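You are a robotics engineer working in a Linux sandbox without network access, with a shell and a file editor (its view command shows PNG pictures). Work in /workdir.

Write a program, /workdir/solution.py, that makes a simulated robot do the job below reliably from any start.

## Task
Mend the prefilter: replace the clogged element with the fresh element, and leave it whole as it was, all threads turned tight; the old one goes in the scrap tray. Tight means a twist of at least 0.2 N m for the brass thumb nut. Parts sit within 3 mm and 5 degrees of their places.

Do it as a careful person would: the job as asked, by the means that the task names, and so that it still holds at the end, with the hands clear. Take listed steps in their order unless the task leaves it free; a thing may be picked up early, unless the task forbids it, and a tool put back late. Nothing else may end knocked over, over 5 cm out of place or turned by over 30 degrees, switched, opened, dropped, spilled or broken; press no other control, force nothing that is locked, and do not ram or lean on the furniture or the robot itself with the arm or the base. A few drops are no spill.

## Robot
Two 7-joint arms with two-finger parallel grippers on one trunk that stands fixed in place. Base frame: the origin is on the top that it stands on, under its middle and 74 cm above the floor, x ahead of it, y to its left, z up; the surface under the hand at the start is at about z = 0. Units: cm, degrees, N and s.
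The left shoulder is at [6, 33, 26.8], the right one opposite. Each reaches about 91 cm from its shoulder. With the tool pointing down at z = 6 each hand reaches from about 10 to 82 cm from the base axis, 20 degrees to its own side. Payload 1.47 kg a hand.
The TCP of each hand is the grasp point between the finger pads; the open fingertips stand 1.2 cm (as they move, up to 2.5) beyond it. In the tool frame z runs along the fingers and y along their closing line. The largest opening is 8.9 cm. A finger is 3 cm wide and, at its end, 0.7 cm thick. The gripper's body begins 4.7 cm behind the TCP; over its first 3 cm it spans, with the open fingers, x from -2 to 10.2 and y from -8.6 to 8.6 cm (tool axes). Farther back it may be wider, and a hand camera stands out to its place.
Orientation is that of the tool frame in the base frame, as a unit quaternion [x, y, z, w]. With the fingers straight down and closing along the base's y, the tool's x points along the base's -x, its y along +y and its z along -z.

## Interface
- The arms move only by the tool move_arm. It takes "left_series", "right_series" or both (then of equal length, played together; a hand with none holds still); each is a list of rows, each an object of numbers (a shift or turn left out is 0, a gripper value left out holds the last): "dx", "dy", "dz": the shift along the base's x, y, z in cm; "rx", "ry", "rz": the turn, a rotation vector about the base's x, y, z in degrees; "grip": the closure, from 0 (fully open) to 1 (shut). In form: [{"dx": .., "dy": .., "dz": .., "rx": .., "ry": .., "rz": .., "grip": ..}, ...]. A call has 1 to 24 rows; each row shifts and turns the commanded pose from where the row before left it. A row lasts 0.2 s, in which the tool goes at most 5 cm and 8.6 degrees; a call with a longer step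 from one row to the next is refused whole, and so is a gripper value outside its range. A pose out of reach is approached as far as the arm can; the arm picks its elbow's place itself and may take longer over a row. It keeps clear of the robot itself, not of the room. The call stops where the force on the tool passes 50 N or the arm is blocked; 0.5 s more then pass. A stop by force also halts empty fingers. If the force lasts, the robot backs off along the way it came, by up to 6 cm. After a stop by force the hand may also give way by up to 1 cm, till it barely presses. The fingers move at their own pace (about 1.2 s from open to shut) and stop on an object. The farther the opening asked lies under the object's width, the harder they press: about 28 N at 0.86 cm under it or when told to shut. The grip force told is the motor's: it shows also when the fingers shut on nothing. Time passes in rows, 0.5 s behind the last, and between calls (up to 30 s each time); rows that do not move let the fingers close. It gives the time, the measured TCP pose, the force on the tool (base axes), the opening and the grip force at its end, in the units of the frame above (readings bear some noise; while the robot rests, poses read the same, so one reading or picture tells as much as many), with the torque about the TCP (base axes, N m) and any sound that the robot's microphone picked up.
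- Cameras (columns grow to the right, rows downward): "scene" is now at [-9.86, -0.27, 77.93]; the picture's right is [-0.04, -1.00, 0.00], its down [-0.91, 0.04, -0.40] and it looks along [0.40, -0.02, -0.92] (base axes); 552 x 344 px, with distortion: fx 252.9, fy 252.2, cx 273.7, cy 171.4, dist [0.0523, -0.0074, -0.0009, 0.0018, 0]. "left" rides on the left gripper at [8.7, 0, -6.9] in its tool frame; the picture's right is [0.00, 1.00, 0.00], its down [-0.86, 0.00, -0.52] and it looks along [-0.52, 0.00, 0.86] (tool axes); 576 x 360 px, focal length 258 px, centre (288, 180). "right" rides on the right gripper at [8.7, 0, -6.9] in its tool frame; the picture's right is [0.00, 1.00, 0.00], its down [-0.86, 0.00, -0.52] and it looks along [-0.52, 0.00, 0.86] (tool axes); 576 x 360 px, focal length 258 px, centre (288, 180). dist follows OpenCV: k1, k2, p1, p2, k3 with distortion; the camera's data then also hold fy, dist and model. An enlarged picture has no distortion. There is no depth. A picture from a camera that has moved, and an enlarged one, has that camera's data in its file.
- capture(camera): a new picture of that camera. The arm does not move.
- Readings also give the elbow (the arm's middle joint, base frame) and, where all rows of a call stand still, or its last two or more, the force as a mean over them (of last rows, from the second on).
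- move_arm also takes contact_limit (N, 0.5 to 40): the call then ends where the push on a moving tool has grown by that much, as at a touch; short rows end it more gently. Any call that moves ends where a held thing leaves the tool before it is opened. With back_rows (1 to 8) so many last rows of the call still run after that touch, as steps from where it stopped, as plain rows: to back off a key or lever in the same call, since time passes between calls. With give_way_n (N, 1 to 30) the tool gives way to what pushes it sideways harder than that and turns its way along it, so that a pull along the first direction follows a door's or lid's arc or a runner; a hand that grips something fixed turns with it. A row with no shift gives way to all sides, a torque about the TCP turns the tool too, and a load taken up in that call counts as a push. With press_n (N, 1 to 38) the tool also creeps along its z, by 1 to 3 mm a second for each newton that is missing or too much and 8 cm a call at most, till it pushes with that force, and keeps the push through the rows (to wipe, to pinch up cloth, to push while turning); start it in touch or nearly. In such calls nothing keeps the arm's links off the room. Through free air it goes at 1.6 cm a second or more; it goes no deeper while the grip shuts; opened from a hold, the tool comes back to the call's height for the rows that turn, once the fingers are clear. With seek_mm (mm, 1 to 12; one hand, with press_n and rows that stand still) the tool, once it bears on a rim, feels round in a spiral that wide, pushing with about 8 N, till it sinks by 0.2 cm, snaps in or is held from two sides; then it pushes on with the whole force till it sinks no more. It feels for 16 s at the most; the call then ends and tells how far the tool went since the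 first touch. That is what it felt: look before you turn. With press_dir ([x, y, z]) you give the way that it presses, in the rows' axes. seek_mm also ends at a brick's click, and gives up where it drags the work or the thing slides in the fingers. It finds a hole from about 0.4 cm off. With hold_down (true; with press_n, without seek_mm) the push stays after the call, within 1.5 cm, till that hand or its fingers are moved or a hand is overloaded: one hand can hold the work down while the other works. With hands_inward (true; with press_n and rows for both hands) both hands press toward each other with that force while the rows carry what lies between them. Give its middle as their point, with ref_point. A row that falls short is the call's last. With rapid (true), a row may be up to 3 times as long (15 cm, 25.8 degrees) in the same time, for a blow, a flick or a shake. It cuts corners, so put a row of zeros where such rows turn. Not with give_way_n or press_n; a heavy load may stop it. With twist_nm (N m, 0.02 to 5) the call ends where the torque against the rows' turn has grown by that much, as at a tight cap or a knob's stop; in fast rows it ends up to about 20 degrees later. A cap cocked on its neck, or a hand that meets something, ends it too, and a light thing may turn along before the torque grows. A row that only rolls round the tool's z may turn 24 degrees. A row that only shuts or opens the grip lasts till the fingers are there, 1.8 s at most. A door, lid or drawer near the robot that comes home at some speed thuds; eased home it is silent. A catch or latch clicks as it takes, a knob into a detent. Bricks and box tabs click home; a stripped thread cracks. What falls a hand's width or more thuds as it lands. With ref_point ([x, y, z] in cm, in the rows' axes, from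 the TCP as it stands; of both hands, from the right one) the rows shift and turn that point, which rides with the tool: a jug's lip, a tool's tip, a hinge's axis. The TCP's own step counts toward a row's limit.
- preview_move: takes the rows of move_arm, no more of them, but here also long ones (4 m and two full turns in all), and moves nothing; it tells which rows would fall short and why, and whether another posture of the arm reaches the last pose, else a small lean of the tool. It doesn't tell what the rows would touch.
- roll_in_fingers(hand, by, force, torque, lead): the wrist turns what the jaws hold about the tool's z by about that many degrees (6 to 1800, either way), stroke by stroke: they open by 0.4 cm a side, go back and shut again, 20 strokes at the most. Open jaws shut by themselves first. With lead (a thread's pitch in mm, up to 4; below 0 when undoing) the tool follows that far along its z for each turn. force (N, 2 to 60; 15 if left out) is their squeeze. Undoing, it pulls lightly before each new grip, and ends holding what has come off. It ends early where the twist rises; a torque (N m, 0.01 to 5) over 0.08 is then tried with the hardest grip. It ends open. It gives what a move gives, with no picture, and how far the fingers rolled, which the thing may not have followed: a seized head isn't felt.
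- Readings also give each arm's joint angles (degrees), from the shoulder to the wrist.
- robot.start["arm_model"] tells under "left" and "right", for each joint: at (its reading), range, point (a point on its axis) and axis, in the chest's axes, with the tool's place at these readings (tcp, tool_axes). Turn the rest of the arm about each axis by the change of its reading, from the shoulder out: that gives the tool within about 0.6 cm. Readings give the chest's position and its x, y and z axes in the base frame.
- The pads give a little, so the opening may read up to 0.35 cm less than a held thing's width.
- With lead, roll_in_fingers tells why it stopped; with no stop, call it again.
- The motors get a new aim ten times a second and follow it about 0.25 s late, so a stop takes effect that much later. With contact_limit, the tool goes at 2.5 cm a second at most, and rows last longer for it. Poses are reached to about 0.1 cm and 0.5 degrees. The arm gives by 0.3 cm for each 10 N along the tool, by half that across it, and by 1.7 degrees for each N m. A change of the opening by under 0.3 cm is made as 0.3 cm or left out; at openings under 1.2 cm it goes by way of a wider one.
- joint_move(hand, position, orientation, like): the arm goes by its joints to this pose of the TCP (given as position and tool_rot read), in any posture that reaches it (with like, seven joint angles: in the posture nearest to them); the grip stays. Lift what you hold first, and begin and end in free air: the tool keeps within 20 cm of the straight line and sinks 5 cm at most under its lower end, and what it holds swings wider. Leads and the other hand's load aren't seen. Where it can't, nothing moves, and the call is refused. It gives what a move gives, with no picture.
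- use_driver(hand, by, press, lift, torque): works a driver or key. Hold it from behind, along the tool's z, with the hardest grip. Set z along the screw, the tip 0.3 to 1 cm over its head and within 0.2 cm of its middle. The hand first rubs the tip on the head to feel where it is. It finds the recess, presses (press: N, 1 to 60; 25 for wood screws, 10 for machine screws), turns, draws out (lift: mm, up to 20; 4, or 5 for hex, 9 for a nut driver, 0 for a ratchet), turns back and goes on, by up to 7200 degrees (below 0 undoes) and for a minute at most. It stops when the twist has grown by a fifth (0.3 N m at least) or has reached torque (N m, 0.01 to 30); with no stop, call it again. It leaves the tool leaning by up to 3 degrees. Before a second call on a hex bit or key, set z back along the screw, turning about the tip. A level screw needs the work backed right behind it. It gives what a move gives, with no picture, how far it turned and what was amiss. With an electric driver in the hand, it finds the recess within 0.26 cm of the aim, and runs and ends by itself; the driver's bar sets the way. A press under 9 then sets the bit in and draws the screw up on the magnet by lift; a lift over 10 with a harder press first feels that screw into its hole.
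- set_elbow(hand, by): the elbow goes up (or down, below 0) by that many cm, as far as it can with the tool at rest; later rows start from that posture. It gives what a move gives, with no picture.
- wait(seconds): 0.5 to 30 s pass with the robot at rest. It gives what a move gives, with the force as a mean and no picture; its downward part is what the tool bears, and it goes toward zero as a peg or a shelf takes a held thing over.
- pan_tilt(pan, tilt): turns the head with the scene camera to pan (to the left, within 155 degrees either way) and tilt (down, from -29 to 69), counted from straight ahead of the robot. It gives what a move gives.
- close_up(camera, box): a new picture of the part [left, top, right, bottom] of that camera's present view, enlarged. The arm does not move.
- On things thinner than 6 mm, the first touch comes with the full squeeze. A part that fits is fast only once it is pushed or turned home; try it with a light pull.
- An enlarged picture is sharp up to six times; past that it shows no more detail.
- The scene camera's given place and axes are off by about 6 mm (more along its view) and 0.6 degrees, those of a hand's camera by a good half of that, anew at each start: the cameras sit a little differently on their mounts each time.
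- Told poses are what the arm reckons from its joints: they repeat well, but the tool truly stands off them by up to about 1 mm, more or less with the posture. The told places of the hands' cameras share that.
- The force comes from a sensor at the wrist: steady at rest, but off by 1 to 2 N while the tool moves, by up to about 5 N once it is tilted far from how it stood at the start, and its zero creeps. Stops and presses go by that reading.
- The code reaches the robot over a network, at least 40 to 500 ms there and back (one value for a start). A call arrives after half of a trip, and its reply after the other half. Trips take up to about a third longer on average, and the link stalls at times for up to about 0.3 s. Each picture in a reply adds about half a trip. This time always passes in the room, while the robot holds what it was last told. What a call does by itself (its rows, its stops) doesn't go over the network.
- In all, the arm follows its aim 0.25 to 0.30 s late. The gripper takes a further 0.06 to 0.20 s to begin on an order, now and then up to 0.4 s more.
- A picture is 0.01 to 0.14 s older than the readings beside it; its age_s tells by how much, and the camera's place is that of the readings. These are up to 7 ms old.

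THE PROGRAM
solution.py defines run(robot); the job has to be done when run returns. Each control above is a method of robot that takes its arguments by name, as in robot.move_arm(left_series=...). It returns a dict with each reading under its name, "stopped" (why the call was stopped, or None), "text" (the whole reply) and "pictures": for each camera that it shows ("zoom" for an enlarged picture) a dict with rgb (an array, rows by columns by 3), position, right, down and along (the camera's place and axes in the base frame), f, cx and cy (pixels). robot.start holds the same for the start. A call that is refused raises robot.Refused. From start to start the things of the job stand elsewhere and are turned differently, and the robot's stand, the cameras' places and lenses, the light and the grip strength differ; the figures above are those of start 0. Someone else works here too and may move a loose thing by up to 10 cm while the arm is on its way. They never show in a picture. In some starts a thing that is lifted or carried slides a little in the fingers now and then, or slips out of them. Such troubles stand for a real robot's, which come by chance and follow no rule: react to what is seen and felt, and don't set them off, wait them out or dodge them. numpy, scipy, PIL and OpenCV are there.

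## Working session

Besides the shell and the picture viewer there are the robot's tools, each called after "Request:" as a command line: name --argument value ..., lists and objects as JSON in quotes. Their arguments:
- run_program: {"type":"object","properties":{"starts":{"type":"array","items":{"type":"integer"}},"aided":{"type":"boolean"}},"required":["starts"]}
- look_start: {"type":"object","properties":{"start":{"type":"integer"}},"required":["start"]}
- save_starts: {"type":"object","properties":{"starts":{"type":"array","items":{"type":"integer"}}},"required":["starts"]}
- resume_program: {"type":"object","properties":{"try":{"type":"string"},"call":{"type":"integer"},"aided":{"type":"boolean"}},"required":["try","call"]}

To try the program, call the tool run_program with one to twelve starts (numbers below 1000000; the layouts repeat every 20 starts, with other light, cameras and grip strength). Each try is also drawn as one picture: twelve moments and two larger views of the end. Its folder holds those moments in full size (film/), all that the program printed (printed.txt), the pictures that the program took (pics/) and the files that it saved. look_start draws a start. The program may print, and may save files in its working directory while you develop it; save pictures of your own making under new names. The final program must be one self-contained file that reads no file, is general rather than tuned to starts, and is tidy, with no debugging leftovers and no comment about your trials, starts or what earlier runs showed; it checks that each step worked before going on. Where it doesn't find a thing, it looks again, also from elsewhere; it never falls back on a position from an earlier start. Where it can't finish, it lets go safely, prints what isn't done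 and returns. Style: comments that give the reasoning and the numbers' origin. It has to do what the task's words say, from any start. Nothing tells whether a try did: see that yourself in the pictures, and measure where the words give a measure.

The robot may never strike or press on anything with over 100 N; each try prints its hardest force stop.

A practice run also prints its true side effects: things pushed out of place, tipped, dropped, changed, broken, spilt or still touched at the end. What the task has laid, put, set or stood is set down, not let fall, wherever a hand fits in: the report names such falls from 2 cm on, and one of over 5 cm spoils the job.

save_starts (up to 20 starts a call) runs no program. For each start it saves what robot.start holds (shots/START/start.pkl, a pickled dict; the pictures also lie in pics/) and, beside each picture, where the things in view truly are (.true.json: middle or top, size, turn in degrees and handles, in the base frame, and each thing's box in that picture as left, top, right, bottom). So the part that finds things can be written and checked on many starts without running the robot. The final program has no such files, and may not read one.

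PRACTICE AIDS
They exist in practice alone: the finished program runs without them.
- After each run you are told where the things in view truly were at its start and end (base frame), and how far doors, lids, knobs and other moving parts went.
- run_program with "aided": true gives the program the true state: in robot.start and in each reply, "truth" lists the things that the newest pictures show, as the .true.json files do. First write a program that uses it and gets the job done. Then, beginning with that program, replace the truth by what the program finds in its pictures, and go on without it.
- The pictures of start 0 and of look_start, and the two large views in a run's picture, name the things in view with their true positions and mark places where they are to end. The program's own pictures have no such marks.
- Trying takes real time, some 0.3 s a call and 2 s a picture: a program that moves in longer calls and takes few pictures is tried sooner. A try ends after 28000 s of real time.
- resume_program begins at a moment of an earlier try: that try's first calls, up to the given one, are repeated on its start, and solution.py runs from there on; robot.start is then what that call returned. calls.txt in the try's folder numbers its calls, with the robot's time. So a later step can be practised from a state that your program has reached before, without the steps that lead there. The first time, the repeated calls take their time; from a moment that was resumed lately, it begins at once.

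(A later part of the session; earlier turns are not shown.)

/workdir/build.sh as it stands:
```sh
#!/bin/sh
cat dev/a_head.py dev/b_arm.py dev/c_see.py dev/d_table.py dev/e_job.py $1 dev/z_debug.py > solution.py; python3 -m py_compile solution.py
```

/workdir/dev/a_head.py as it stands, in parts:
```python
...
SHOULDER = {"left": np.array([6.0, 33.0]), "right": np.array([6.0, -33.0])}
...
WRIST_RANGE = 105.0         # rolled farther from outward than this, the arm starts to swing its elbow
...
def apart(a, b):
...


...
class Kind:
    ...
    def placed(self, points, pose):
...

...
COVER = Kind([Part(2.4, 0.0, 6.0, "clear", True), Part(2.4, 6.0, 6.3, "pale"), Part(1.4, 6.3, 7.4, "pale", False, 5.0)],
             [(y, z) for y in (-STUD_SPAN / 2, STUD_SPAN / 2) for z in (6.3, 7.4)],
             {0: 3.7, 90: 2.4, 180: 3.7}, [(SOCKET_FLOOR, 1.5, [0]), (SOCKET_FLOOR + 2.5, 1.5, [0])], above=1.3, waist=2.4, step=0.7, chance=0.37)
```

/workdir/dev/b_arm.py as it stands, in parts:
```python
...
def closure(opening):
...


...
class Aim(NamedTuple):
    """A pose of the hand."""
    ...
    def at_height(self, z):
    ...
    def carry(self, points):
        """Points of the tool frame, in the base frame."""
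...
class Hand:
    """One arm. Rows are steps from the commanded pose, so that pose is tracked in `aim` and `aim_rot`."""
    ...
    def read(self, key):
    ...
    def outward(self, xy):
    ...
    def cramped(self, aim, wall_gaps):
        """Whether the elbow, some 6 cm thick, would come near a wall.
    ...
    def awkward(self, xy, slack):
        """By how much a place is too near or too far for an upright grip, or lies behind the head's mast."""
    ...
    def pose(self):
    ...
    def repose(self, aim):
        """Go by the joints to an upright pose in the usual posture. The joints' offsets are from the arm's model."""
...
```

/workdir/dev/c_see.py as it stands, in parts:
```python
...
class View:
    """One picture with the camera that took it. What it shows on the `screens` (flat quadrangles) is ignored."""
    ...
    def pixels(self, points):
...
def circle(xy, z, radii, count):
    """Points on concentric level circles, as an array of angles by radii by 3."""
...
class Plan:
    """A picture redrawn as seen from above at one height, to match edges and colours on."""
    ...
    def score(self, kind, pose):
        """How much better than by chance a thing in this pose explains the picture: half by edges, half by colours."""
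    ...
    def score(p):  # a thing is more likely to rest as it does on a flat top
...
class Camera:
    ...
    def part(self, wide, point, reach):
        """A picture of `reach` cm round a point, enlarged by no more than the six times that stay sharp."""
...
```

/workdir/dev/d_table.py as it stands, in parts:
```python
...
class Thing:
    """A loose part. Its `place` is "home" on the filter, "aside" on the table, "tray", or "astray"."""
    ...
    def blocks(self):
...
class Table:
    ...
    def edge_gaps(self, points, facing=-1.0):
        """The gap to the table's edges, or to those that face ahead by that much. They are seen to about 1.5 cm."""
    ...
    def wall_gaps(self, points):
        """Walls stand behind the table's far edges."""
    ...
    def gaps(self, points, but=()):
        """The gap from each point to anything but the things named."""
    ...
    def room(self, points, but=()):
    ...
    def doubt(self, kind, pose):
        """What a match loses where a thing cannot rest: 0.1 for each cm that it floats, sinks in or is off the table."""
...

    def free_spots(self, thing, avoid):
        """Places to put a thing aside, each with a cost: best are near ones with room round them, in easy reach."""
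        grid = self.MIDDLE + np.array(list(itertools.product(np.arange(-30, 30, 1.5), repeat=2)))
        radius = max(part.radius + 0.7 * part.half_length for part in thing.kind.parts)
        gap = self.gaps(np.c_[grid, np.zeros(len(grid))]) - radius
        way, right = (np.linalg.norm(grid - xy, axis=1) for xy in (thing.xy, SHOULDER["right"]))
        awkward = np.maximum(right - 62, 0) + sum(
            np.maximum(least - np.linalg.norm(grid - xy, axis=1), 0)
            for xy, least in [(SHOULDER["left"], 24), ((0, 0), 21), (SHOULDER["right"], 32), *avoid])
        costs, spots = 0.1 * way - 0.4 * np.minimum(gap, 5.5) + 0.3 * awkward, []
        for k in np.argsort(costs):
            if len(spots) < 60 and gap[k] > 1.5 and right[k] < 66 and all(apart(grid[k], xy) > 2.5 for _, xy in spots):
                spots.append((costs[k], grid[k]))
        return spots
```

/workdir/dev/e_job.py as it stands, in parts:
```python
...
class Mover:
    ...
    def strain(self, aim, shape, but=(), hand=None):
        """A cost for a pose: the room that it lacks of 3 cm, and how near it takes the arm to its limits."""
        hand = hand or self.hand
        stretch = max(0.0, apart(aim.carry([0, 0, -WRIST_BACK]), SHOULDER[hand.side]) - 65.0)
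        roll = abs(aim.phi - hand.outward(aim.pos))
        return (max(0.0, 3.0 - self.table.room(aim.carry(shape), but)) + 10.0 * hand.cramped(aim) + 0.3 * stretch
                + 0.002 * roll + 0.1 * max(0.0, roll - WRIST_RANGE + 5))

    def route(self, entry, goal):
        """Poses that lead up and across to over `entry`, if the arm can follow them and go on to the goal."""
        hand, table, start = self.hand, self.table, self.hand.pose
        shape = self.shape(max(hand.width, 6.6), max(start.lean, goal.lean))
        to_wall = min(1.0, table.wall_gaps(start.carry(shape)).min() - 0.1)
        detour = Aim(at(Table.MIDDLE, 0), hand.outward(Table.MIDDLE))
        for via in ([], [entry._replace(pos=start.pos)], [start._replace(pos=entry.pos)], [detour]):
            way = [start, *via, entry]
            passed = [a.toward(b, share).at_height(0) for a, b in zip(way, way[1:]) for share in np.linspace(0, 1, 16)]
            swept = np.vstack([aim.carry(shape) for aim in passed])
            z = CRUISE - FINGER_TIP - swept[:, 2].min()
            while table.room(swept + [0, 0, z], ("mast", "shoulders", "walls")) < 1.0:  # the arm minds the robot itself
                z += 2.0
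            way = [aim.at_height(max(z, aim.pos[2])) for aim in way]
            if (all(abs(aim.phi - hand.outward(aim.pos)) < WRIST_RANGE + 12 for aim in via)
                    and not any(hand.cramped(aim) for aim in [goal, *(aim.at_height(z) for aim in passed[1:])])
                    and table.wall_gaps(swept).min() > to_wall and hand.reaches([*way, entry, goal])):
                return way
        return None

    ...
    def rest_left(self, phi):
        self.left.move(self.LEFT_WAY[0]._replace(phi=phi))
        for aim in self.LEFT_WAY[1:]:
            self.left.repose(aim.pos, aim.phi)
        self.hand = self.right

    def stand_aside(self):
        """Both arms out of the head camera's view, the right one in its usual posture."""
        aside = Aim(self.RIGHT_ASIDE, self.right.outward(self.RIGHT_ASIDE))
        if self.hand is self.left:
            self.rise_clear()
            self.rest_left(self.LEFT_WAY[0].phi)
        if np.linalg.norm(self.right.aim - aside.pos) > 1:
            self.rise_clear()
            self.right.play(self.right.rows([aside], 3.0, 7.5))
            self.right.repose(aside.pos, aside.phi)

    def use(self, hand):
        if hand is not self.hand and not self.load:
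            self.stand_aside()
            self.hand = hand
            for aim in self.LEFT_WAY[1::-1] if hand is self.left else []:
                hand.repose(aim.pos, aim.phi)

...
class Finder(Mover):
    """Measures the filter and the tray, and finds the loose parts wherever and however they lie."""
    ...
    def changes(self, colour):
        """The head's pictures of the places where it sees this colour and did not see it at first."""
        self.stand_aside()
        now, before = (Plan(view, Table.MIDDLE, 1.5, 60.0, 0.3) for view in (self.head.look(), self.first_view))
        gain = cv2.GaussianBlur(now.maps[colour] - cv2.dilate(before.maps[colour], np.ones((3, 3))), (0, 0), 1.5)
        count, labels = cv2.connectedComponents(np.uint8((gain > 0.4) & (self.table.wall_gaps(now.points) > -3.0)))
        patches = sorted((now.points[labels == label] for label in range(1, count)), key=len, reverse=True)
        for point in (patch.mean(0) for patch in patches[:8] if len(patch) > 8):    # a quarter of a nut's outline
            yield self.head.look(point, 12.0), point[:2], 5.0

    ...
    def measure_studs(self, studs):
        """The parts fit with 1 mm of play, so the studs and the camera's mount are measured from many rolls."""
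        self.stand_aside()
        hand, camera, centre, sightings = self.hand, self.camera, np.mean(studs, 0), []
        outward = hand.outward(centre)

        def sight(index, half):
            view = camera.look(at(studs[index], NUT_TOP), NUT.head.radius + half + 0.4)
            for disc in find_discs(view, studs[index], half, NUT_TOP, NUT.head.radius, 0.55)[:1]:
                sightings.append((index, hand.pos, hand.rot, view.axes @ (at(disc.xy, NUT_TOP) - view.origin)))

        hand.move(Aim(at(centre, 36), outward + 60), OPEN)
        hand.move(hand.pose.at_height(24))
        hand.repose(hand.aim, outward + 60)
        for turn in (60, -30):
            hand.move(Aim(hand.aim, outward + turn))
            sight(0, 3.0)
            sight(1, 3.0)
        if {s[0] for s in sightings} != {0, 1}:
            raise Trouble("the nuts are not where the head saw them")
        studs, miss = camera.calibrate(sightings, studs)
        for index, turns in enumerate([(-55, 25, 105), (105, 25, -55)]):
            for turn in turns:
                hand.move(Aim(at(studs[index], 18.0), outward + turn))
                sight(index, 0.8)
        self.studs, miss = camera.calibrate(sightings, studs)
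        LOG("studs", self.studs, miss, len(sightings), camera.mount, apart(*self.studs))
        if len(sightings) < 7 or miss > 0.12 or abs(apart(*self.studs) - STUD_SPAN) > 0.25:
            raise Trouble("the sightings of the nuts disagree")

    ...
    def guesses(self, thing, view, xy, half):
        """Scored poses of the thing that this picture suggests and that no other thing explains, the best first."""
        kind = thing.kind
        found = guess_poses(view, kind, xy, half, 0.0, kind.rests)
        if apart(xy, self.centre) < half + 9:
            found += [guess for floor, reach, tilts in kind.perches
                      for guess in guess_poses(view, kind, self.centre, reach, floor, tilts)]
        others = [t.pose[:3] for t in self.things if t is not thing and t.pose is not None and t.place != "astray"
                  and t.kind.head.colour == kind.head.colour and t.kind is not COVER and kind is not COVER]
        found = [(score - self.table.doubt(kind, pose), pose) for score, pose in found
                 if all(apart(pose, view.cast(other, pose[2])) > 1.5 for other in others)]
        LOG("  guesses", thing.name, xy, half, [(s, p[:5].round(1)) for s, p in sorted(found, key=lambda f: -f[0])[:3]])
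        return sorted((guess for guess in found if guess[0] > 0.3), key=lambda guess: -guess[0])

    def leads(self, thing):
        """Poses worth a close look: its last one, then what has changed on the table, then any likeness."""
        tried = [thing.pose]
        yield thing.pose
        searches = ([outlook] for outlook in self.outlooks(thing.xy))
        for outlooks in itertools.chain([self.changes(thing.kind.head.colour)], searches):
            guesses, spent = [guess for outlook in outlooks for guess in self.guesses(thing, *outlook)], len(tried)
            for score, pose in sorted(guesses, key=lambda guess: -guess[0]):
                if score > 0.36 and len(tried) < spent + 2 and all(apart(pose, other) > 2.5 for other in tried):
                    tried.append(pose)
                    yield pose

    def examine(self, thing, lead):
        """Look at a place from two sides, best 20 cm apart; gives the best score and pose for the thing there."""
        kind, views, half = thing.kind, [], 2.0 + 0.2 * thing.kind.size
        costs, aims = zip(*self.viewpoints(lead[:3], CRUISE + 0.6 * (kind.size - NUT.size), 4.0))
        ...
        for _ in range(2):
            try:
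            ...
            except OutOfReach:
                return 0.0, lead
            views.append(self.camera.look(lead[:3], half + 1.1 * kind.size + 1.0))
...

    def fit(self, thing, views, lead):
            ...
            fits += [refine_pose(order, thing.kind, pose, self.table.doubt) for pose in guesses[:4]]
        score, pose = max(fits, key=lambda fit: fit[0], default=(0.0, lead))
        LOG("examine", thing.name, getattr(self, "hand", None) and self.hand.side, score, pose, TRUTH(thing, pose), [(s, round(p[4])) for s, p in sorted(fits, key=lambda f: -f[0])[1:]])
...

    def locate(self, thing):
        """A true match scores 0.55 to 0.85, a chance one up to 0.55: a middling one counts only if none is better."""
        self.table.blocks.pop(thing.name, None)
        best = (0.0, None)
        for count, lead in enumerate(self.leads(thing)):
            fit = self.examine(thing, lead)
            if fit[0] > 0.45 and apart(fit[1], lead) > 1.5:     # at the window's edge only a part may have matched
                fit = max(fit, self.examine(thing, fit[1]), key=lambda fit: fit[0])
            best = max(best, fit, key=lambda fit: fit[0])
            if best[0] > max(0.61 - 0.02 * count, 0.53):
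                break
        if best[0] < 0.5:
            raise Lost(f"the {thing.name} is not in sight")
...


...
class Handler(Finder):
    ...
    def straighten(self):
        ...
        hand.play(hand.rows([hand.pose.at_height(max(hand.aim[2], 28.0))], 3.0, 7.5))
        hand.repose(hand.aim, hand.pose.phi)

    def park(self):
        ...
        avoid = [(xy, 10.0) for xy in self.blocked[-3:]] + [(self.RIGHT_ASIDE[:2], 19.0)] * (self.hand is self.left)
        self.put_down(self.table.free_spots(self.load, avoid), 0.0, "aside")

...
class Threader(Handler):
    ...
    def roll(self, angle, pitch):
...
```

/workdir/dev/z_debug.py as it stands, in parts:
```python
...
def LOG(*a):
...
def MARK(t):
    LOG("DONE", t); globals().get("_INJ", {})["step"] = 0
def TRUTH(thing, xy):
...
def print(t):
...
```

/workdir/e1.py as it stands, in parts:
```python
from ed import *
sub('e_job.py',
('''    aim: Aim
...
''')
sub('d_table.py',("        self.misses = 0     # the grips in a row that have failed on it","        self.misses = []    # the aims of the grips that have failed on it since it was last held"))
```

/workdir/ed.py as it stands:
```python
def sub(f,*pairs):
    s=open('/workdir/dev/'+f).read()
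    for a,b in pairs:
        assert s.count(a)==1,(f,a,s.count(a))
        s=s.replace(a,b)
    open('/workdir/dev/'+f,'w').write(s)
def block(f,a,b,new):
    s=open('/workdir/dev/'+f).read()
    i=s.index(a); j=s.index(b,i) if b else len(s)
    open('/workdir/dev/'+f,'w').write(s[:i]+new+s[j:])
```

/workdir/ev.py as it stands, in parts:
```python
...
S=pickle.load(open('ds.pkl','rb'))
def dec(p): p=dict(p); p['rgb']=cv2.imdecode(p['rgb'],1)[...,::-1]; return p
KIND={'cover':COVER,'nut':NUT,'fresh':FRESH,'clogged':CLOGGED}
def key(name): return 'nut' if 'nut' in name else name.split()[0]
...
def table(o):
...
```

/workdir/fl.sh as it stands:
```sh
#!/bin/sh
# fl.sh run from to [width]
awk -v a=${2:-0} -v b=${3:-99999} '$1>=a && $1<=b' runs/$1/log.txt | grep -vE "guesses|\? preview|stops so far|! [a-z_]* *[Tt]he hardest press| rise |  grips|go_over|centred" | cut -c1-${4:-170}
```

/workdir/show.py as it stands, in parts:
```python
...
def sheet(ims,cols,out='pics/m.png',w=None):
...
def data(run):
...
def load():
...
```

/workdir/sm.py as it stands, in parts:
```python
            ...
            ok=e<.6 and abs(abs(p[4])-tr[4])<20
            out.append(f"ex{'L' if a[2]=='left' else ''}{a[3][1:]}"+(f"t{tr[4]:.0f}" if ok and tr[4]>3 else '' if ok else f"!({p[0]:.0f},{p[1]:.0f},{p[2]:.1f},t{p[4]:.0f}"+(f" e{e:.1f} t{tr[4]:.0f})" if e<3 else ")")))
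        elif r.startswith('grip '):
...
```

```bash
cd /workdir && python3 - <<'E'
from ed import *
block('d_table.py','    def free_spots(',None,'''    def free_spots(self, thing, avoid, awkward):
        """Places to put a thing aside, each with a cost: best are near ones with room round them, in easy reach."""
        grid = self.MIDDLE + np.array(list(itertools.product(np.arange(-30, 30, 1.5), repeat=2)))
        radius = max(part.radius + 0.7 * part.half_length for part in thing.kind.parts)
        gap, edge = self.gaps(np.c_[grid, np.zeros(len(grid))]) - radius, self.edge_gaps(grid)
        way, right = (np.linalg.norm(grid - xy, axis=1) for xy in (thing.xy, SHOULDER["right"]))
        unease = np.maximum(right - 62, 0) + np.maximum(15 - edge, 0) + sum(
            np.maximum(least - np.linalg.norm(grid - xy, axis=1), 0)
            for xy, least in [(SHOULDER["left"], 24), ((0, 0), 21), (SHOULDER["right"], 32), *avoid])
        costs, spots = 0.1 * way - 0.4 * np.minimum(gap, 5.5) + 0.3 * unease, []
        for k in np.argsort(costs):
            if (len(spots) < 60 and gap[k] > 1.5 and edge[k] > 6 and not awkward(grid[k], -2.0)
                    and all(apart(grid[k], xy) > 2.5 for _, xy in spots)):
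                spots.append((costs[k], grid[k]))
        return spots

''')
sub('e_job.py',
('''        return (max(0.0, 3.0 - self.table.room(aim.carry(shape), but)) + 10.0 * hand.cramped(aim) + 0.3 * stretch
                + 0.002 * roll + 0.1 * max(0.0, roll - WRIST_RANGE + 5))''',
'''        return (max(0.0, 3.0 - self.table.room(aim.carry(shape), but)) + 10.0 * hand.cramped(aim, self.table.wall_gaps)
                + 0.3 * stretch + 0.002 * roll + 0.1 * max(0.0, roll - WRIST_RANGE + 5))'''),
('''            if (all(abs(aim.phi - hand.outward(aim.pos)) < WRIST_RANGE + 12 for aim in via)
                    and not any(hand.cramped(aim) for aim in [goal, *(aim.at_height(z) for aim in passed[1:])])''',
'''            passed = [aim.at_height(z) for aim in passed[1:]] + [entry, goal]
            if (all(abs(aim.phi - hand.outward(aim.pos)) < WRIST_RANGE + 12 for aim in via)
                    and not any(hand.cramped(aim, table.wall_gaps) for aim in passed)'''),
("self.left.repose(aim.pos, aim.phi)","self.left.repose(aim)"),
("self.right.repose(aside.pos, aside.phi)","self.right.repose(aside)"),
("                hand.repose(aim.pos, aim.phi)","                hand.repose(aim)"),
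("hand.repose(hand.aim, outward + 60)","hand.repose(Aim(hand.aim, outward + 60))"),
("hand.repose(hand.aim, hand.pose.phi)","hand.repose(Aim(hand.aim, hand.pose.phi))"),
("self.table.free_spots(self.load, avoid)","self.table.free_spots(self.load, avoid, self.right.awkward)"),
("(self.table.wall_gaps(now.points) > -3.0)","(self.table.edge_gaps(now.points) > -3.0)"),
('''        others = [t.pose[:3] for t in self.things if t is not thing and t.pose is not None and t.place != "astray"
                  and t.kind.head.colour == kind.head.colour and t.kind is not COVER and kind is not COVER]''',
'''        others = [other.pose[:3] for other in self.things if other is not thing and other.pose is not None
                  and other.place != "astray" and COVER not in (kind, other.kind)]'''),
("if guess[0] > 0.3)","if guess[0] > -0.2)"),
("if score > 0.36 and len(tried) < spent + 2","if score > -0.14 and len(tried) < spent + 2"),
("return 0.0, lead","return -1.0, lead"),
("default=(0.0, lead))","default=(-1.0, lead))"),
('''        """A true match scores 0.55 to 0.85, a chance one up to 0.55: a middling one counts only if none is better."""
        self.table.blocks.pop(thing.name, None)
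        best = (0.0, None)
        for count, lead in enumerate(self.leads(thing)):
            fit = self.examine(thing, lead)
            if fit[0] > 0.45 and apart(fit[1], lead) > 1.5: ''','''        """A true match mostly scores 0.1 to 0.35 over chance; a lesser one counts only if none is better."""
        self.table.blocks.pop(thing.name, None)
        best = (-1.0, None)
        for count, lead in enumerate(self.leads(thing)):
            fit = self.examine(thing, lead)
            if fit[0] > -0.05 and apart(fit[1], lead) > 1.5:'''),
('''            if best[0] > max(0.61 - 0.02 * count, 0.53):
                break
        if best[0] < 0.5:''','''            if best[0] > max(0.1 - 0.025 * count, 0.02):
                break
        if best[0] < 0:'''))
s=open('sm.py').read()
s=s.replace("{a[3][1:]}","{float(a[3])*100:+.0f}")
open('sm.py','w').write(s)
E
cat > t14.py <<'E'
"""guesses in the head's change pictures of a logged run"""
from ev import *
run,a,b,name=sys.argv[1],int(sys.argv[2]),int(sys.argv[3]),sys.argv[4]
o=[o for o in S if o['run']==run and o['call']>a][0]; T=table(o)
F=Finder.__new__(Finder); F.table=T; F.studs=o['st']['studs']; th=Thing(name,KIND[key(name)],'astray'); F.things=[th]
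L=open(f'runs/{run}/log.txt').read().split('\n')
import re
for d in data(run):
    if a<=d[0]<=b:
        l=[l for l in L if l.split() and l.split()[0]==str(d[0]) and 'guesses' in l]
        if not l: continue
        v=[float(x) for x in re.findall(r'-?\d+\.?\d*',l[0])][2:5]
        print(d[0],v,[(round(s,2),p[:5].round(1)) for s,p in F.guesses(th,View(d[1],T.screens),np.array(v[:2]),v[2])[:3]])
E
python3 t14.py 030_start15 391 393 cover; python3 t14.py 030_start3 319 323 cover;  python3 t14.py 030_start3 1198 1202 cover; python3 ev.py cover | head -5
```

```text
391 [45.4, -18.71, 5.0] [(-0.06, array([ 43.5, -18.7,   2.4, 222.5,  90. ])), (-0.09, array([ 43.1, -18.7,   2.4,  75.8,  90. ])), (-0.1, array([ 43.5, -19.2,   3.7, 127.8, 180. ]))]
392 [24.46, 3.91, 5.0] [(-0.05, array([ 22.3,   6.5,   7.7, 137.3,   0. ])), (-0.07, array([ 21.6,   7. ,  10.2, 137.3,   0. ])), (-0.11, array([ 23.1,   7.6,   2.4, 132.6,  90. ]))]
393 [12.28, -16.22, 5.0] [(-0.13, array([ 14.6, -16.7,   2.4, 317.2,  90. ])), (-0.15, array([ 12. , -18.3,   2.4, 222.5,  90. ])), (-0.16, array([ 12. , -14.1,   2.4, 137.3,  90. ]))]
319 [19.05, 26.22, 5.0] [(0.1, array([ 20.4,  26.2,   2.4, 208.3,  90. ])), (0.0, array([ 18.1,  25.3,   3.7,  28.4, 180. ])), (-0.06, array([ 20. ,  25.5,   3.7,   0. , 180. ]))]
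320 [28.86, 8.16, 5.0] [(-0.06, array([ 27.2,  10.9,   7.7, 127.8,   0. ])), (-0.07, array([ 25.3,  10.4,  10.2, 127.8,   0. ])), (-0.08, array([27. , 10.9,  7.7, 37.9,  0. ]))]
321 [40.0, 20.36, 5.0] []
322 [42.96, 12.62, 5.0] []
323 [18.93, -12.74, 5.0] [(-0.16, array([ 15.7, -14.8,   2.4, 222.5,  90. ])), (-0.16, array([ 19.9, -10.6,   2.4,  42.6,  90. ])), (-0.16, array([ 18.5, -12.5,   2.4, 307.7,  90. ]))]
1198 [27.17, 22.75, 5.0] [(0.1, array([ 28.3,  23. ,   2.4, 222.5,  90. ])), (-0.02, array([ 26.5,  21.6,   3.7,  42.6, 180. ])), (-0.05, array([ 27.6,  23. ,   3.7,  66.3, 180. ]))]
1199 [28.86, 8.18, 5.0] [(-0.06, array([ 27.2,  10.9,   7.7, 127.8,   0. ])), (-0.07, array([ 25.3,  10.4,  10.2, 127.8,   0. ])), (-0.11, array([26.7, 10.9,  7.7, 28.4,  0. ]))]
1200 [40.1, 20.36, 5.0] []
1201 [43.04, 12.67, 5.0] []
1202 [18.93, -12.74, 5.0] [(-0.15, array([ 19.9, -10.6,   2.4,  42.6,  90. ])), (-0.15, array([ 15.7, -14.8,   2.4, 222.5,  90. ])), (-0.16, array([ 18.5, -12.5,   2.4, 307.7,  90. ]))]
106
TRUE 0.03/0.57z8 0.11/0.56t90 0.12/0.58t90 0.14/0.64z8 0.14/0.63z8 0.14/0.63z8 0.14/0.51t90 0.20/0.69 0.21/0.70 0.24/0.56 0.26/0.74 0.27/0.73 0.27/0.72t180 0.31/0.78 0.32/0.77 0.33/0.78 0.34/0.78 0.35/0.80
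junk 177 026_start19 230 0.10/0.59 [30.3 14.7  8.3 41.7  0.   0. ] ([30.1, 14.0, 8.1], 10) lead [30.0, 14.7, 7.7, 42.6, 0.0]
junk 174 026_start19 206 -0.02/0.46 [ 33.1  20.1   5.1  48.5 181.2   0. ] ([30.1, 14.0, 8.1], 10) lead [36.1, 16.7, 3.7, 42.6, 180.0]
junk 175 026_start19 212 -0.03/0.48 [ 32.6  19.9   4.2  48.5 181.2   0. ] ([30.1, 14.0, 8.1], 10) lead [31.4, 22.0, 7.7, 61.5, 180.0]
```

```bash
cd /workdir && cat > t15.py <<'E'
from ev import *
R=pickle.load(open('ev.pkl','rb'))
for r in R:
    o=S[r[0]]
    if r[4] and apart(r[4]['centre'],o['lead'])<7 and r[3]>.7: print(r[0],o['run'],o['call'],round(r[1],2),r[2].round(1),r[4]['centre'],r[4]['tilt'],o['lead'])
E
python3 t15.py
```

```text
23 026_start10 153 -0.1 [ 34.9  18.   10.5 120.7   2.3   0. ] [35.4, 9.9, 4.2] 69 [41.0, 13.4, 6.4, 236.7, 90.0]
31 026_start10 240 -0.1 [ 32.7  10.1   4.  118.4  88.8  -4.7] [35.6, 7.9, 2.4] 90 [32.9, 6.7, 3.7, 118.4, 180.0]
45 026_start10 385 -0.08 [ 32.7  10.8   4.4 108.9  90.    0. ] [35.6, 7.9, 2.4] 90 [35.4, 8.3, 2.4, 9.5, 90.0]
174 026_start19 206 -0.02 [ 33.1  20.1   5.1  48.5 181.2   0. ] [30.1, 14.0, 8.1] 10 [36.1, 16.7, 3.7, 42.6, 180.0]
177 026_start19 230 0.1 [30.3 14.7  8.3 41.7  0.   0. ] [30.1, 14.0, 8.1] 10 [30.0, 14.7, 7.7, 42.6, 0.0]
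485 030_start3 448 -0.1 [ 18.   25.6   3.6  35.5 180.6   0. ] [20.0, 26.2, 2.4] 90 [13.93, 23.57]
556 030_start3 1215 -0.06 [26.5 16.3  5.  47.3 92.3 10.5] [28.0, 22.8, 2.4] 90 [24.7, 16.99]
```

```bash
cd /workdir && cat > t16.py <<'E'
from ev import *
o=S[45]; T=table(o); print(o['pose'],o['st'])
p=np.array(o['pose']); 
for v in o['views']:
    v=View(dec(v),T.screens); P=Plan(v,p,p[2],3+1.4*COVER.size,COVER.step/3); print(P.score(COVER,p),T.doubt(COVER,p))
hull=COVER.placed(COVER.hull,p)
for n,bl in T.blocks.items(): print(n,[round(b.gap(hull).min(),1) for b in bl])
E
python3 t16.py
```

```text
[35.42, 8.01, 2.85, 10.01, 94.65, 1.78] {'studs': [array([30.19, 13.95]), array([36.95, 20.72])], 'tray': (array([24. , -4.8]), 45.0)}
-0.21120923317071633 0.19460583887884228
-0.25951016488855416 0.19460583887884228
mast [np.float64(28.1), np.float64(26.9)]
shoulders [np.float64(27.4), np.float64(39.2)]
leaflet [np.float64(-2.9), np.float64(-2.6), np.float64(-2.1), np.float64(-1.6), np.float64(-1.0), np.float64(-0.4), np.float64(0.7), np.float64(2.5)]
filter [np.float64(0.4), np.float64(1.0), np.float64(-1.3)]
studs [np.float64(3.9), np.float64(5.4)]
tray [np.float64(6.2)]
tray walls [np.float64(19.0), np.float64(8.6), np.float64(6.0), np.float64(7.1)]
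```

```bash
cd /workdir && grep -h leaflet runs/030_start10/log.txt runs/029_start10/log.txt | cut -c1-80; cat > t17.py <<'E'
from ev import *
o=S[45]; T=table(o); ims=[]
for v in [o['head']]+o['views']:
    v=View(dec(v),T.screens); im=np.uint8(v.rgb).copy()
    for sc in T.screens:
        pts=np.vstack([np.linspace(a,b,30) for a,b in zip(sc,np.roll(sc,1,0))])
        for u in v.pixels(pts): cv2.circle(im,tuple(np.int32(np.clip(u,-999,999)).tolist()),1,(255,0,0),-1)
    ims.append(im)
sheet(ims,3); print(T.blocks['leaflet'][0])
E
python3 t17.py
```

```text
   8   16.1 leaflet [58.00 14.30 -148.20]
  29   46.6 leaflet [57.40 14.00 -148.20]
   8   16.4 leaflet [58.00 14.30 -148.20]
  29   48.2 leaflet [57.40 14.00 -148.20]
Block(xy=array([58. , 14.3]), top=3.3125, radius=0.5, half=array([21.  ,  9.65]), angle=np.float64(-148.20000000000002))
```

View /workdir/pics/m.png

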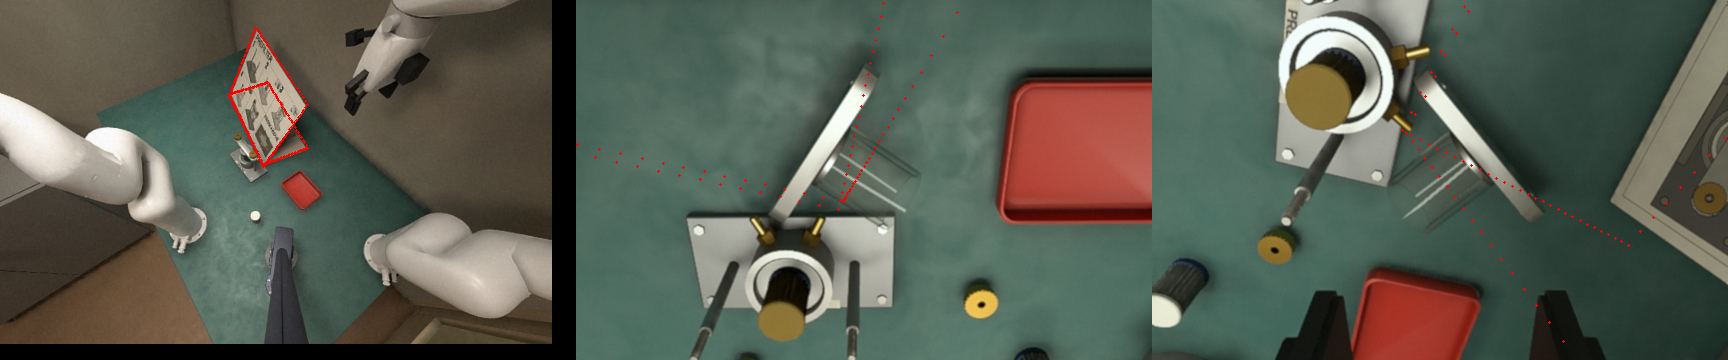

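```bash
cd /workdir && cat > dev/inj.py <<'E'


# ======== fault injection (practice only) ========
import random
_INJ = {"rng": None, "step": 0, "n": 0, "plan": None}
_play = Hand.play
def _play_inj(self, rows, **options):
    if _INJ["rng"] is None:
        rng = _INJ["rng"] = random.Random(int(self.robot.start["pictures"]["scene"]["rgb"].sum()) + 1)
        _INJ["plan"] = set(rng.sample([2, 3, 5, 6, 8, 9], 2) + [rng.choice([4, 7])])
    rng = _INJ["rng"]
    moving = sum(abs(r.get(k, 0)) for r in rows for k in ("dx", "dy", "dz")) > 4
    across = sum(abs(r.get(k, 0)) for r in rows for k in ("dx", "dy")) > 4
    if self.held and _INJ["n"] in _INJ["plan"] and _INJ["step"] < 1 and moving and not options and (across or rng.random() < 0.3):
        _INJ["step"] += 1
        k = rng.randrange(len(rows))
        held, self.held = self.held, None
        rows = [dict(r) for r in rows[:k + 4]]; rows[k]["grip"] = closure(held + 2.5)
        _play(self, rows + [{}] * 3, **options)
        LOG("INJECT", self.pos, self.pose.lean)
        self.held = held
        return _play(self, [{"grip": closure(held - 0.6)}])
    return _play(self, rows, **options)
Hand.play = _play_inj
E
python3 - <<'E'
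from ed import *
sub('z_debug.py',('''globals().get("_INJ", {})["step"] = 0''','''i = globals().get("_INJ", {}); i["step"] = 0; i["n"] = i.get("n", 0) + 1'''))
E
./build.sh dev/inj.py
```

```text
(no output)
```

Request:
run_program --starts '[3,10,15,21]' --aided true

```text
start 3: the program ran to its end; ended at 1328 s after 739 calls; force stops 0; side effects: none; picture: runs/031_start3/film.png
truly, at the start (base frame, cm): fresh element middle [32.2, 0.4, 2.5], turned -172.0 degrees; filter cover middle [26.5, 10.2, 7.7], turned -135.0 degrees; brass thumb nut middle [29.9, 13.6, 12.3], turned -135.0 degrees; brass thumb nut middle [23.1, 6.9, 12.3], turned -135.0 degrees; clogged element middle [26.5, 10.2, 6.5], turned -135.0 degrees; scrap top [17.3, -11.7, 0.4], turned -135.0 degrees; leaflet middle [55.4, 2.8, 13.3], turned -135.0 degrees; scrap tray middle [17.3, -11.7, 1.1], turned -135.0 degrees
truly, at the end (base frame, cm): fresh element middle [26.5, 10.2, 6.5], turned 133.0 degrees; filter cover middle [26.5, 10.3, 7.7], turned -135.0 degrees; brass thumb nut middle [29.9, 13.6, 12.3], turned 129.0 degrees; brass thumb nut middle [23.1, 6.9, 12.3], turned -118.0 degrees; clogged element middle [17.4, -11.5, 2.9], turned -41.0 degrees; scrap top [17.3, -11.7, 0.4], turned -135.0 degrees; scrap tray middle [17.3, -11.7, 1.1], turned -135.0 degrees
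The filter is mended.

start 10: the program ran to its end; ended at 1304 s after 660 calls; force stops 0; side effects: none; picture: runs/031_start10/film.png
truly, at the start (base frame, cm): fresh element middle [11.3, 10.2, 2.5], turned 146.0 degrees; filter cover middle [33.6, 17.3, 7.7], turned -135.0 degrees; brass thumb nut middle [37.0, 20.7, 12.3], turned -135.0 degrees; brass thumb nut middle [30.2, 13.9, 12.3], turned -135.0 degrees; clogged element middle [33.6, 17.3, 6.5], turned -135.0 degrees; scrap top [24.4, -4.6, 0.4], turned -135.0 degrees; leaflet middle [56.4, 13.6, 13.3], turned -149.0 degrees; scrap tray middle [24.4, -4.6, 1.1], turned -135.0 degrees
truly, at the end (base frame, cm): fresh element middle [33.6, 17.4, 6.5], turned -110.0 degrees; filter cover middle [33.5, 17.4, 7.7], turned -135.0 degrees; brass thumb nut middle [37.0, 20.7, 12.3], turned -89.0 degrees; brass thumb nut middle [30.2, 13.9, 12.3], turned -106.0 degrees; clogged element middle [24.6, -4.5, 2.9], turned -83.0 degrees; scrap top [24.4, -4.6, 0.4], turned -135.0 degrees; scrap tray middle [24.4, -4.6, 1.1], turned -135.0 degrees
The filter is mended.

start 15: the program ran to its end; ended at 1169 s after 629 calls; force stops 0; side effects: none; picture: runs/031_start15/film.png
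truly, at the start (base frame, cm): fresh element middle [19.3, 12.0, 2.5], turned -70.0 degrees; filter cover middle [23.0, 6.7, 7.7], turned -135.0 degrees; brass thumb nut middle [26.4, 10.1, 12.3], turned -135.0 degrees; brass thumb nut middle [19.6, 3.3, 12.3], turned -135.0 degrees; clogged element middle [23.0, 6.7, 6.5], turned -135.0 degrees; scrap top [13.8, -15.2, 0.4], turned -135.0 degrees; leaflet middle [49.8, 6.3, 13.3], turned -130.0 degrees
truly, at the end (base frame, cm): fresh element middle [23.0, 6.7, 6.5], turned -131.0 degrees; filter cover middle [23.0, 6.8, 7.7], turned -135.0 degrees; brass thumb nut middle [26.4, 10.1, 12.3], turned 63.0 degrees; brass thumb nut middle [19.6, 3.3, 12.3], turned -74.0 degrees; clogged element middle [14.3, -15.2, 2.9], turned -64.0 degrees; scrap top [13.6, -14.8, 0.4], turned -133.0 degrees; scrap tray middle [13.6, -14.8, 1.1], turned -133.0 degrees; leaflet middle [51.3, 6.5, 13.3], turned -127.0 degrees
The filter is mended.

start 21: the program ran to its end; ended at 1163 s after 615 calls; force stops 0; side effects: none; picture: runs/031_start21/film.png
truly, at the start (base frame, cm): fresh element middle [19.2, 19.4, 2.5], turned 123.0 degrees; filter cover middle [26.5, 10.3, 7.7], turned -135.0 degrees; brass thumb nut middle [29.9, 13.6, 12.3], turned -135.0 degrees; brass thumb nut middle [23.1, 6.9, 12.3], turned -135.0 degrees; clogged element middle [26.5, 10.3, 6.5], turned -135.0 degrees; scrap top [17.3, -11.7, 0.4], turned -135.0 degrees; leaflet middle [66.2, 17.6, 13.3], turned -120.0 degrees; scrap tray middle [17.3, -11.7, 1.1], turned -135.0 degrees
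truly, at the end (base frame, cm): fresh element middle [26.5, 10.2, 6.5], turned 96.0 degrees; filter cover middle [26.6, 10.3, 7.7], turned 45.0 degrees; brass thumb nut middle [29.9, 13.6, 12.3], turned 28.0 degrees; brass thumb nut middle [23.1, 6.9, 12.3], turned 46.0 degrees; clogged element middle [18.2, -12.9, 2.0], turned 46.0 degrees; scrap top [17.3, -11.7, 0.4], turned -135.0 degrees; scrap tray middle [17.3, -11.7, 1.1], turned -135.0 degrees
The filter is mended.
```

```bash
cd /workdir; python3 sm.py 031; ./fl.sh 031_start15 0 9999 150 | grep -vE "insert|twist" | sed -n 1,60p
```

```text
== 031_start10  655 1294.5 The filter is mended.
||p | p | G 
  136 DROP(34,17,30) ex+3 <146 right hand out of reach, approached as far as the arm can: row 6> ex+10 ex+8 g p | G p ex+20 | ex+31 G 
  230 DROP(33,17,20) ex-12!(37,19,7.1,t-1) ex+22t90 g ex+26t89 g90 p ex+31 G i ex+7 ex+6 ex+8 | ex+34 G i i i i | ex+32 G 
  423 DROP(27,12,18) ex-100!(27,12,0.9,t0) ex+32 G i | ex+31 G i ||ex+19 |
== 031_start15  624 1160.1 The filter is mended.
||
  72 DROP(34,17,18) ex-100!(34,17,0.9,t0) ex+30t180 g77 p | p | G p | G p ex+22 | ex+24 G 
  229 DROP(21,10,20) ex+24 ex+24 G i ex+13 | ex+41 G 
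  292 DROP(23,7,23) ex-4!(24,8,5.1,t91) ex+17t90 g90 p ex+13 ex+36 G i | ex+21t90 g p ex+21t90 g90 p ex+31 G i | ex+32 G i ||ex+22 |
== 031_start21  610 1153.0 The filter is mended.
||p | 
  116 DROP(36,18,18) ex-100!(36,18,0.9,t0) ex+29t180 g77 p | G p | G 
  181 DROP(22,-2,25) ex+23t119 ex+23t119 g p ex+23t89 ex+23t89 | ex+29 G i ex+13 | ex+36 G 
  286 DROP(40,-9,24) ex-12!(40,-4,2.4,t90 e1.2 t90) ex+20t90 g p ex+12 ex+22t90 g90 p ex+33 G i | ex+31 G i | ex+21t90 g90 p ex+30 G i ||ex+23t89 |
== 031_start3  734 1318.9 The filter is mended.
||p | 
  116 DROP(42,12,18) ex-100!(42,12,0.9,t0) ex+19t90 g p | G 
  166 DROP(37,11,24) ex-10!(32,12,4.2,t86) ex+7t10 ex+7t10 ex+6t10 g p | G p ex+22 | ex+27 G i ex+12 | ex+27 G i | ex+31 G 
  329 DROP(28,11,18) ex-22!(31,9,2.1,t90) ex+22t90 g p ex+24t90 g90 p ex+31 [405 the first nut is no longer where it was seen] ex-100!(45,15,0.9,t0) ex+31 g pL ex+31 G i | ex+25t90 g p ex+23t90 <562 right hand out of reach, approached as far as the arm can: row 1> g90 p ex+30 G i i i ||ex+22 |
   3    8.9 DONE move the left arm away
   8   16.8 leaflet [50.00 6.00 -130.20]
  29   42.7 studs ([19.62 3.31] [26.39 10.10]) 0.01 10 [-0.06 0.19 0.12 -0.06 0.13 -0.32] 9.59
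  29   42.7 leaflet [50.60 6.30 -130.50]
  34   49.2 tray ([13.45 -15.25] 45.00)
  35   49.2 survey [23.00 6.70] 45.12 ([13.45 -15.25] 0.40 0.00 [6.50 5.00] 45.00) [19.35 11.95 2.50 0.00 0.00 0.00] [0.52 0.14 0.00]
  35   49.2 DONE find the filter, the tray and the fresh element
  69  156.0 unscrewed 14 0.00 2.56
  72  161.8    ! move_arm heard: thud
  72  161.8 INJECT [33.98 16.51 17.67] 0.13
  73  163.2 TROUBLE it slipped out of the fingers
  80  171.6 examine first nut right -1.00 [33.97 16.51 0.90 0.00 0.00 0.00] (TRUE (26.40 10.10 12.30) -135.00 0) ()
  93  187.6 examine first nut right 0.30 [36.78 27.38 0.90 16.39 180.00 0.00] (TRUE (36.80 27.30 0.90) 92.00 180) ((0.30 180) (0.25 0) (0.24 -3) (0.18
 100  202.9 grip first nut 2.52 [-0.40 0.40 -0.50] False 77 [55.00 55.00 19.00 71.00 -36.00 58.00 -80.00]
 106  224.9 put_down first nut right [28.00 22.50 1.46] -0.04 -46.29 62 [100.00 39.00 -18.00 116.00 -98.00 43.00 152.00] 3.55
 111  236.8 DONE take the first nut off
 145  340.9 unscrewed 14 0.00 2.56
 150  355.8 put_down second nut right [34.00 16.50 0.90] -0.06 -15.00 -0.10 [62.00 35.00 -2.00 104.00 2.00 42.00 13.00] -1.16
 155  364.9 DONE take the second nut off
 165  376.7 grip cover 2.79 [-0.60 -0.40 0.50] True 0.00 [63.00 1.00 4.00 134.00 0.00 45.00 22.00]
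 171  392.9 put_down cover right [31.00 -18.00 3.70] 0.03 -75.00 0.00 [36.00 -20.00 -6.00 163.00 -3.00 37.00 77.00] 1.68
 173  397.0 DONE take the cover off
 184  416.0 grip clogged element 3.15 [0.10 0.40 -0.40] True 0.00 [62.00 6.00 5.00 136.00 -1.00 38.00 8.00]
 189  421.9 tray ([13.90 -15.00] 45.00)
 193  434.1 put_down clogged element right [13.90 -15.00 3.18] 0.10 58.86 -12.00 [79.00 -30.00 -5.00 176.00 -18.00 43.00 -38.00] 2.20
 201  445.2 tray ([13.90 -15.00] 45.00)
 208  453.0 examine clogged element right 0.22 [14.43 -15.55 2.93 2.90 1.35 0.00] (TRUE (14.40 -15.50 2.90) -65.00 0) ((0.22 1) (-0.12 180) (-0.16 77)
 208  453.0 DONE put the clogged element in the tray
 214  462.1 examine fresh element right 0.24 [19.30 12.01 2.67 1.54 0.00 0.00] (TRUE (19.30 12.00 2.50) -70.00 0) ((0.23 0) (-0.13 77) (-0.15 90) (-0.
 225  478.5 grip fresh element 3.13 [-0.30 0.30 0.20] True 0.00 [39.00 21.00 35.00 128.00 -20.00 36.00 -34.00]
 229  484.6    ! move_arm heard: thud
 229  484.6 INJECT [20.88 9.64 19.56] 0.09
 230  486.1 TROUBLE it slipped out of the fingers
 237  493.9 examine fresh element right 0.24 [19.12 11.88 2.60 7.14 0.00 0.00] (TRUE (19.20 11.90 2.50) -68.00 0) ((0.23 0) (-0.08 77) (-0.15 89) (-0.
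 243  501.5 examine fresh element right 0.24 [19.21 11.93 2.60 3.09 0.00 0.00] (TRUE (19.20 11.90 2.50) -68.00 0) ((0.24 0) (-0.10 73) (-0.15 90) (-0.
 250  514.9 grip fresh element 3.13 [-0.10 0.00 0.30] True 0.00 [36.00 21.00 38.00 128.00 -22.00 37.00 -34.00]
 267  543.1 examine fresh element right 0.13 [23.00 6.71 6.60 8.69 0.00 0.00] (TRUE (23.00 6.70 6.50) -131.00 0) ((0.13 0) (-0.10 73) (-0.12 71) (-0.1
 267  543.1 DONE fit the fresh element
 275  555.2 examine cover right 0.41 [31.03 -17.90 3.73 46.18 0.00 0.00] (TRUE (31.10 -17.90 3.70) 136.00 0) ((0.40 1) (0.02 179) (0.02 178) (-0.02 18
 288  571.9 grip cover 2.79 [0.50 0.70 1.00] True 0.00 [10.00 -22.00 24.00 163.00 13.00 38.00 66.00]
 292  579.6    ! move_arm heard: thud
 292  579.6 INJECT [22.89 6.73 23.49] -0.00
 293  581.1 TROUBLE it slipped out of the fingers
 300  587.3 examine cover right -0.04 [23.50 7.97 5.12 134.97 90.54 0.54] (TRUE (25.90 -13.00 2.40) -120.00 90) ((-0.09 90) (-0.11 90) (-0.12 92) (-0.
 314  604.6 examine cover right 0.17 [25.93 -12.98 2.40 331.33 90.00 6.98] (TRUE (25.90 -13.00 2.40) -120.00 90) ((0.16 93) (0.15 93) (-0.06 91) (-0.0
 320  620.8 grip cover 4.77 [1.60 -3.20 7.20] False 90 [26.00 4.00 3.00 152.00 37.00 50.00 27.00]
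 326  638.9 put_down cover right [31.00 -18.00 3.70] 0.07 -76.28 57 [-35.00 -45.00 112.00 157.00 -13.00 35.00 130.00] 1.25
 337  657.0 examine fresh element right 0.13 [23.00 6.70 6.50 1.35 0.00 0.00] (TRUE (23.00 6.70 6.50) -131.00 0) ((0.12 0) (-0.10 77) (-0.16 90) (-0.1
 344  666.8 examine cover right 0.36 [31.09 -17.93 3.70 142.03 0.00 0.00] (TRUE (31.10 -18.00 3.70) -128.00 0) ((0.36 0) (-0.06 180) (-0.08 89) (-0.09
 357  687.1 grip cover 2.79 [-0.30 0.10 -0.20] True 0.00 [32.00 -20.00 -1.00 163.00 -1.00 37.00 -21.00]
 370  711.8 DONE fit the cover
 378  720.7 examine first nut right 0.21 [27.88 22.13 1.31 20.46 90.00 0.00] (TRUE (27.90 22.20 1.30) -68.00 90) ((0.20 90) (0.09 53) (0.09 50) (0.08 
 384  734.7 grip first nut 1.81 [0.30 0.20 -0.20] False 0 [61.00 39.00 8.00 97.00 -8.00 45.00 -22.00]
 390  752.2 put_down first nut right [28.00 22.50 1.29] 0.10 15.29 0 [63.00 40.00 6.00 96.00 -6.00 45.00 -12.00] -1.28
 399  764.5 examine first nut right 0.21 [28.30 22.30 1.37 350.46 90.00 0.00] (TRUE (28.30 22.20 1.30) -97.00 90) ((0.21 90) (0.15 50) (0.15 50) (0.15
 406  780.1 grip first nut 2.56 [0.20 -0.20 0.20] False 90 [55.00 50.00 1.00 78.00 31.00 70.00 50.00]
 412  799.3 put_down first nut right [28.00 25.50 0.92] 0.21 -30.84 57 [97.00 38.00 -22.00 114.00 -119.00 27.00 158.00] 0.01
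 424  818.5 examine first nut right 0.31 [27.98 25.74 1.05 21.86 0.00 0.00] (TRUE (28.00 25.70 0.90) -39.00 0) ((0.31 0) (0.20 23) (0.18 50) (0.18 34)
 434  835.8 grip first nut 2.52 [0.30 0.40 0.20] True 0.00 [64.00 44.00 7.00 87.00 -6.00 48.00 6.00]
 481  937.8 DONE fit the first nut
```

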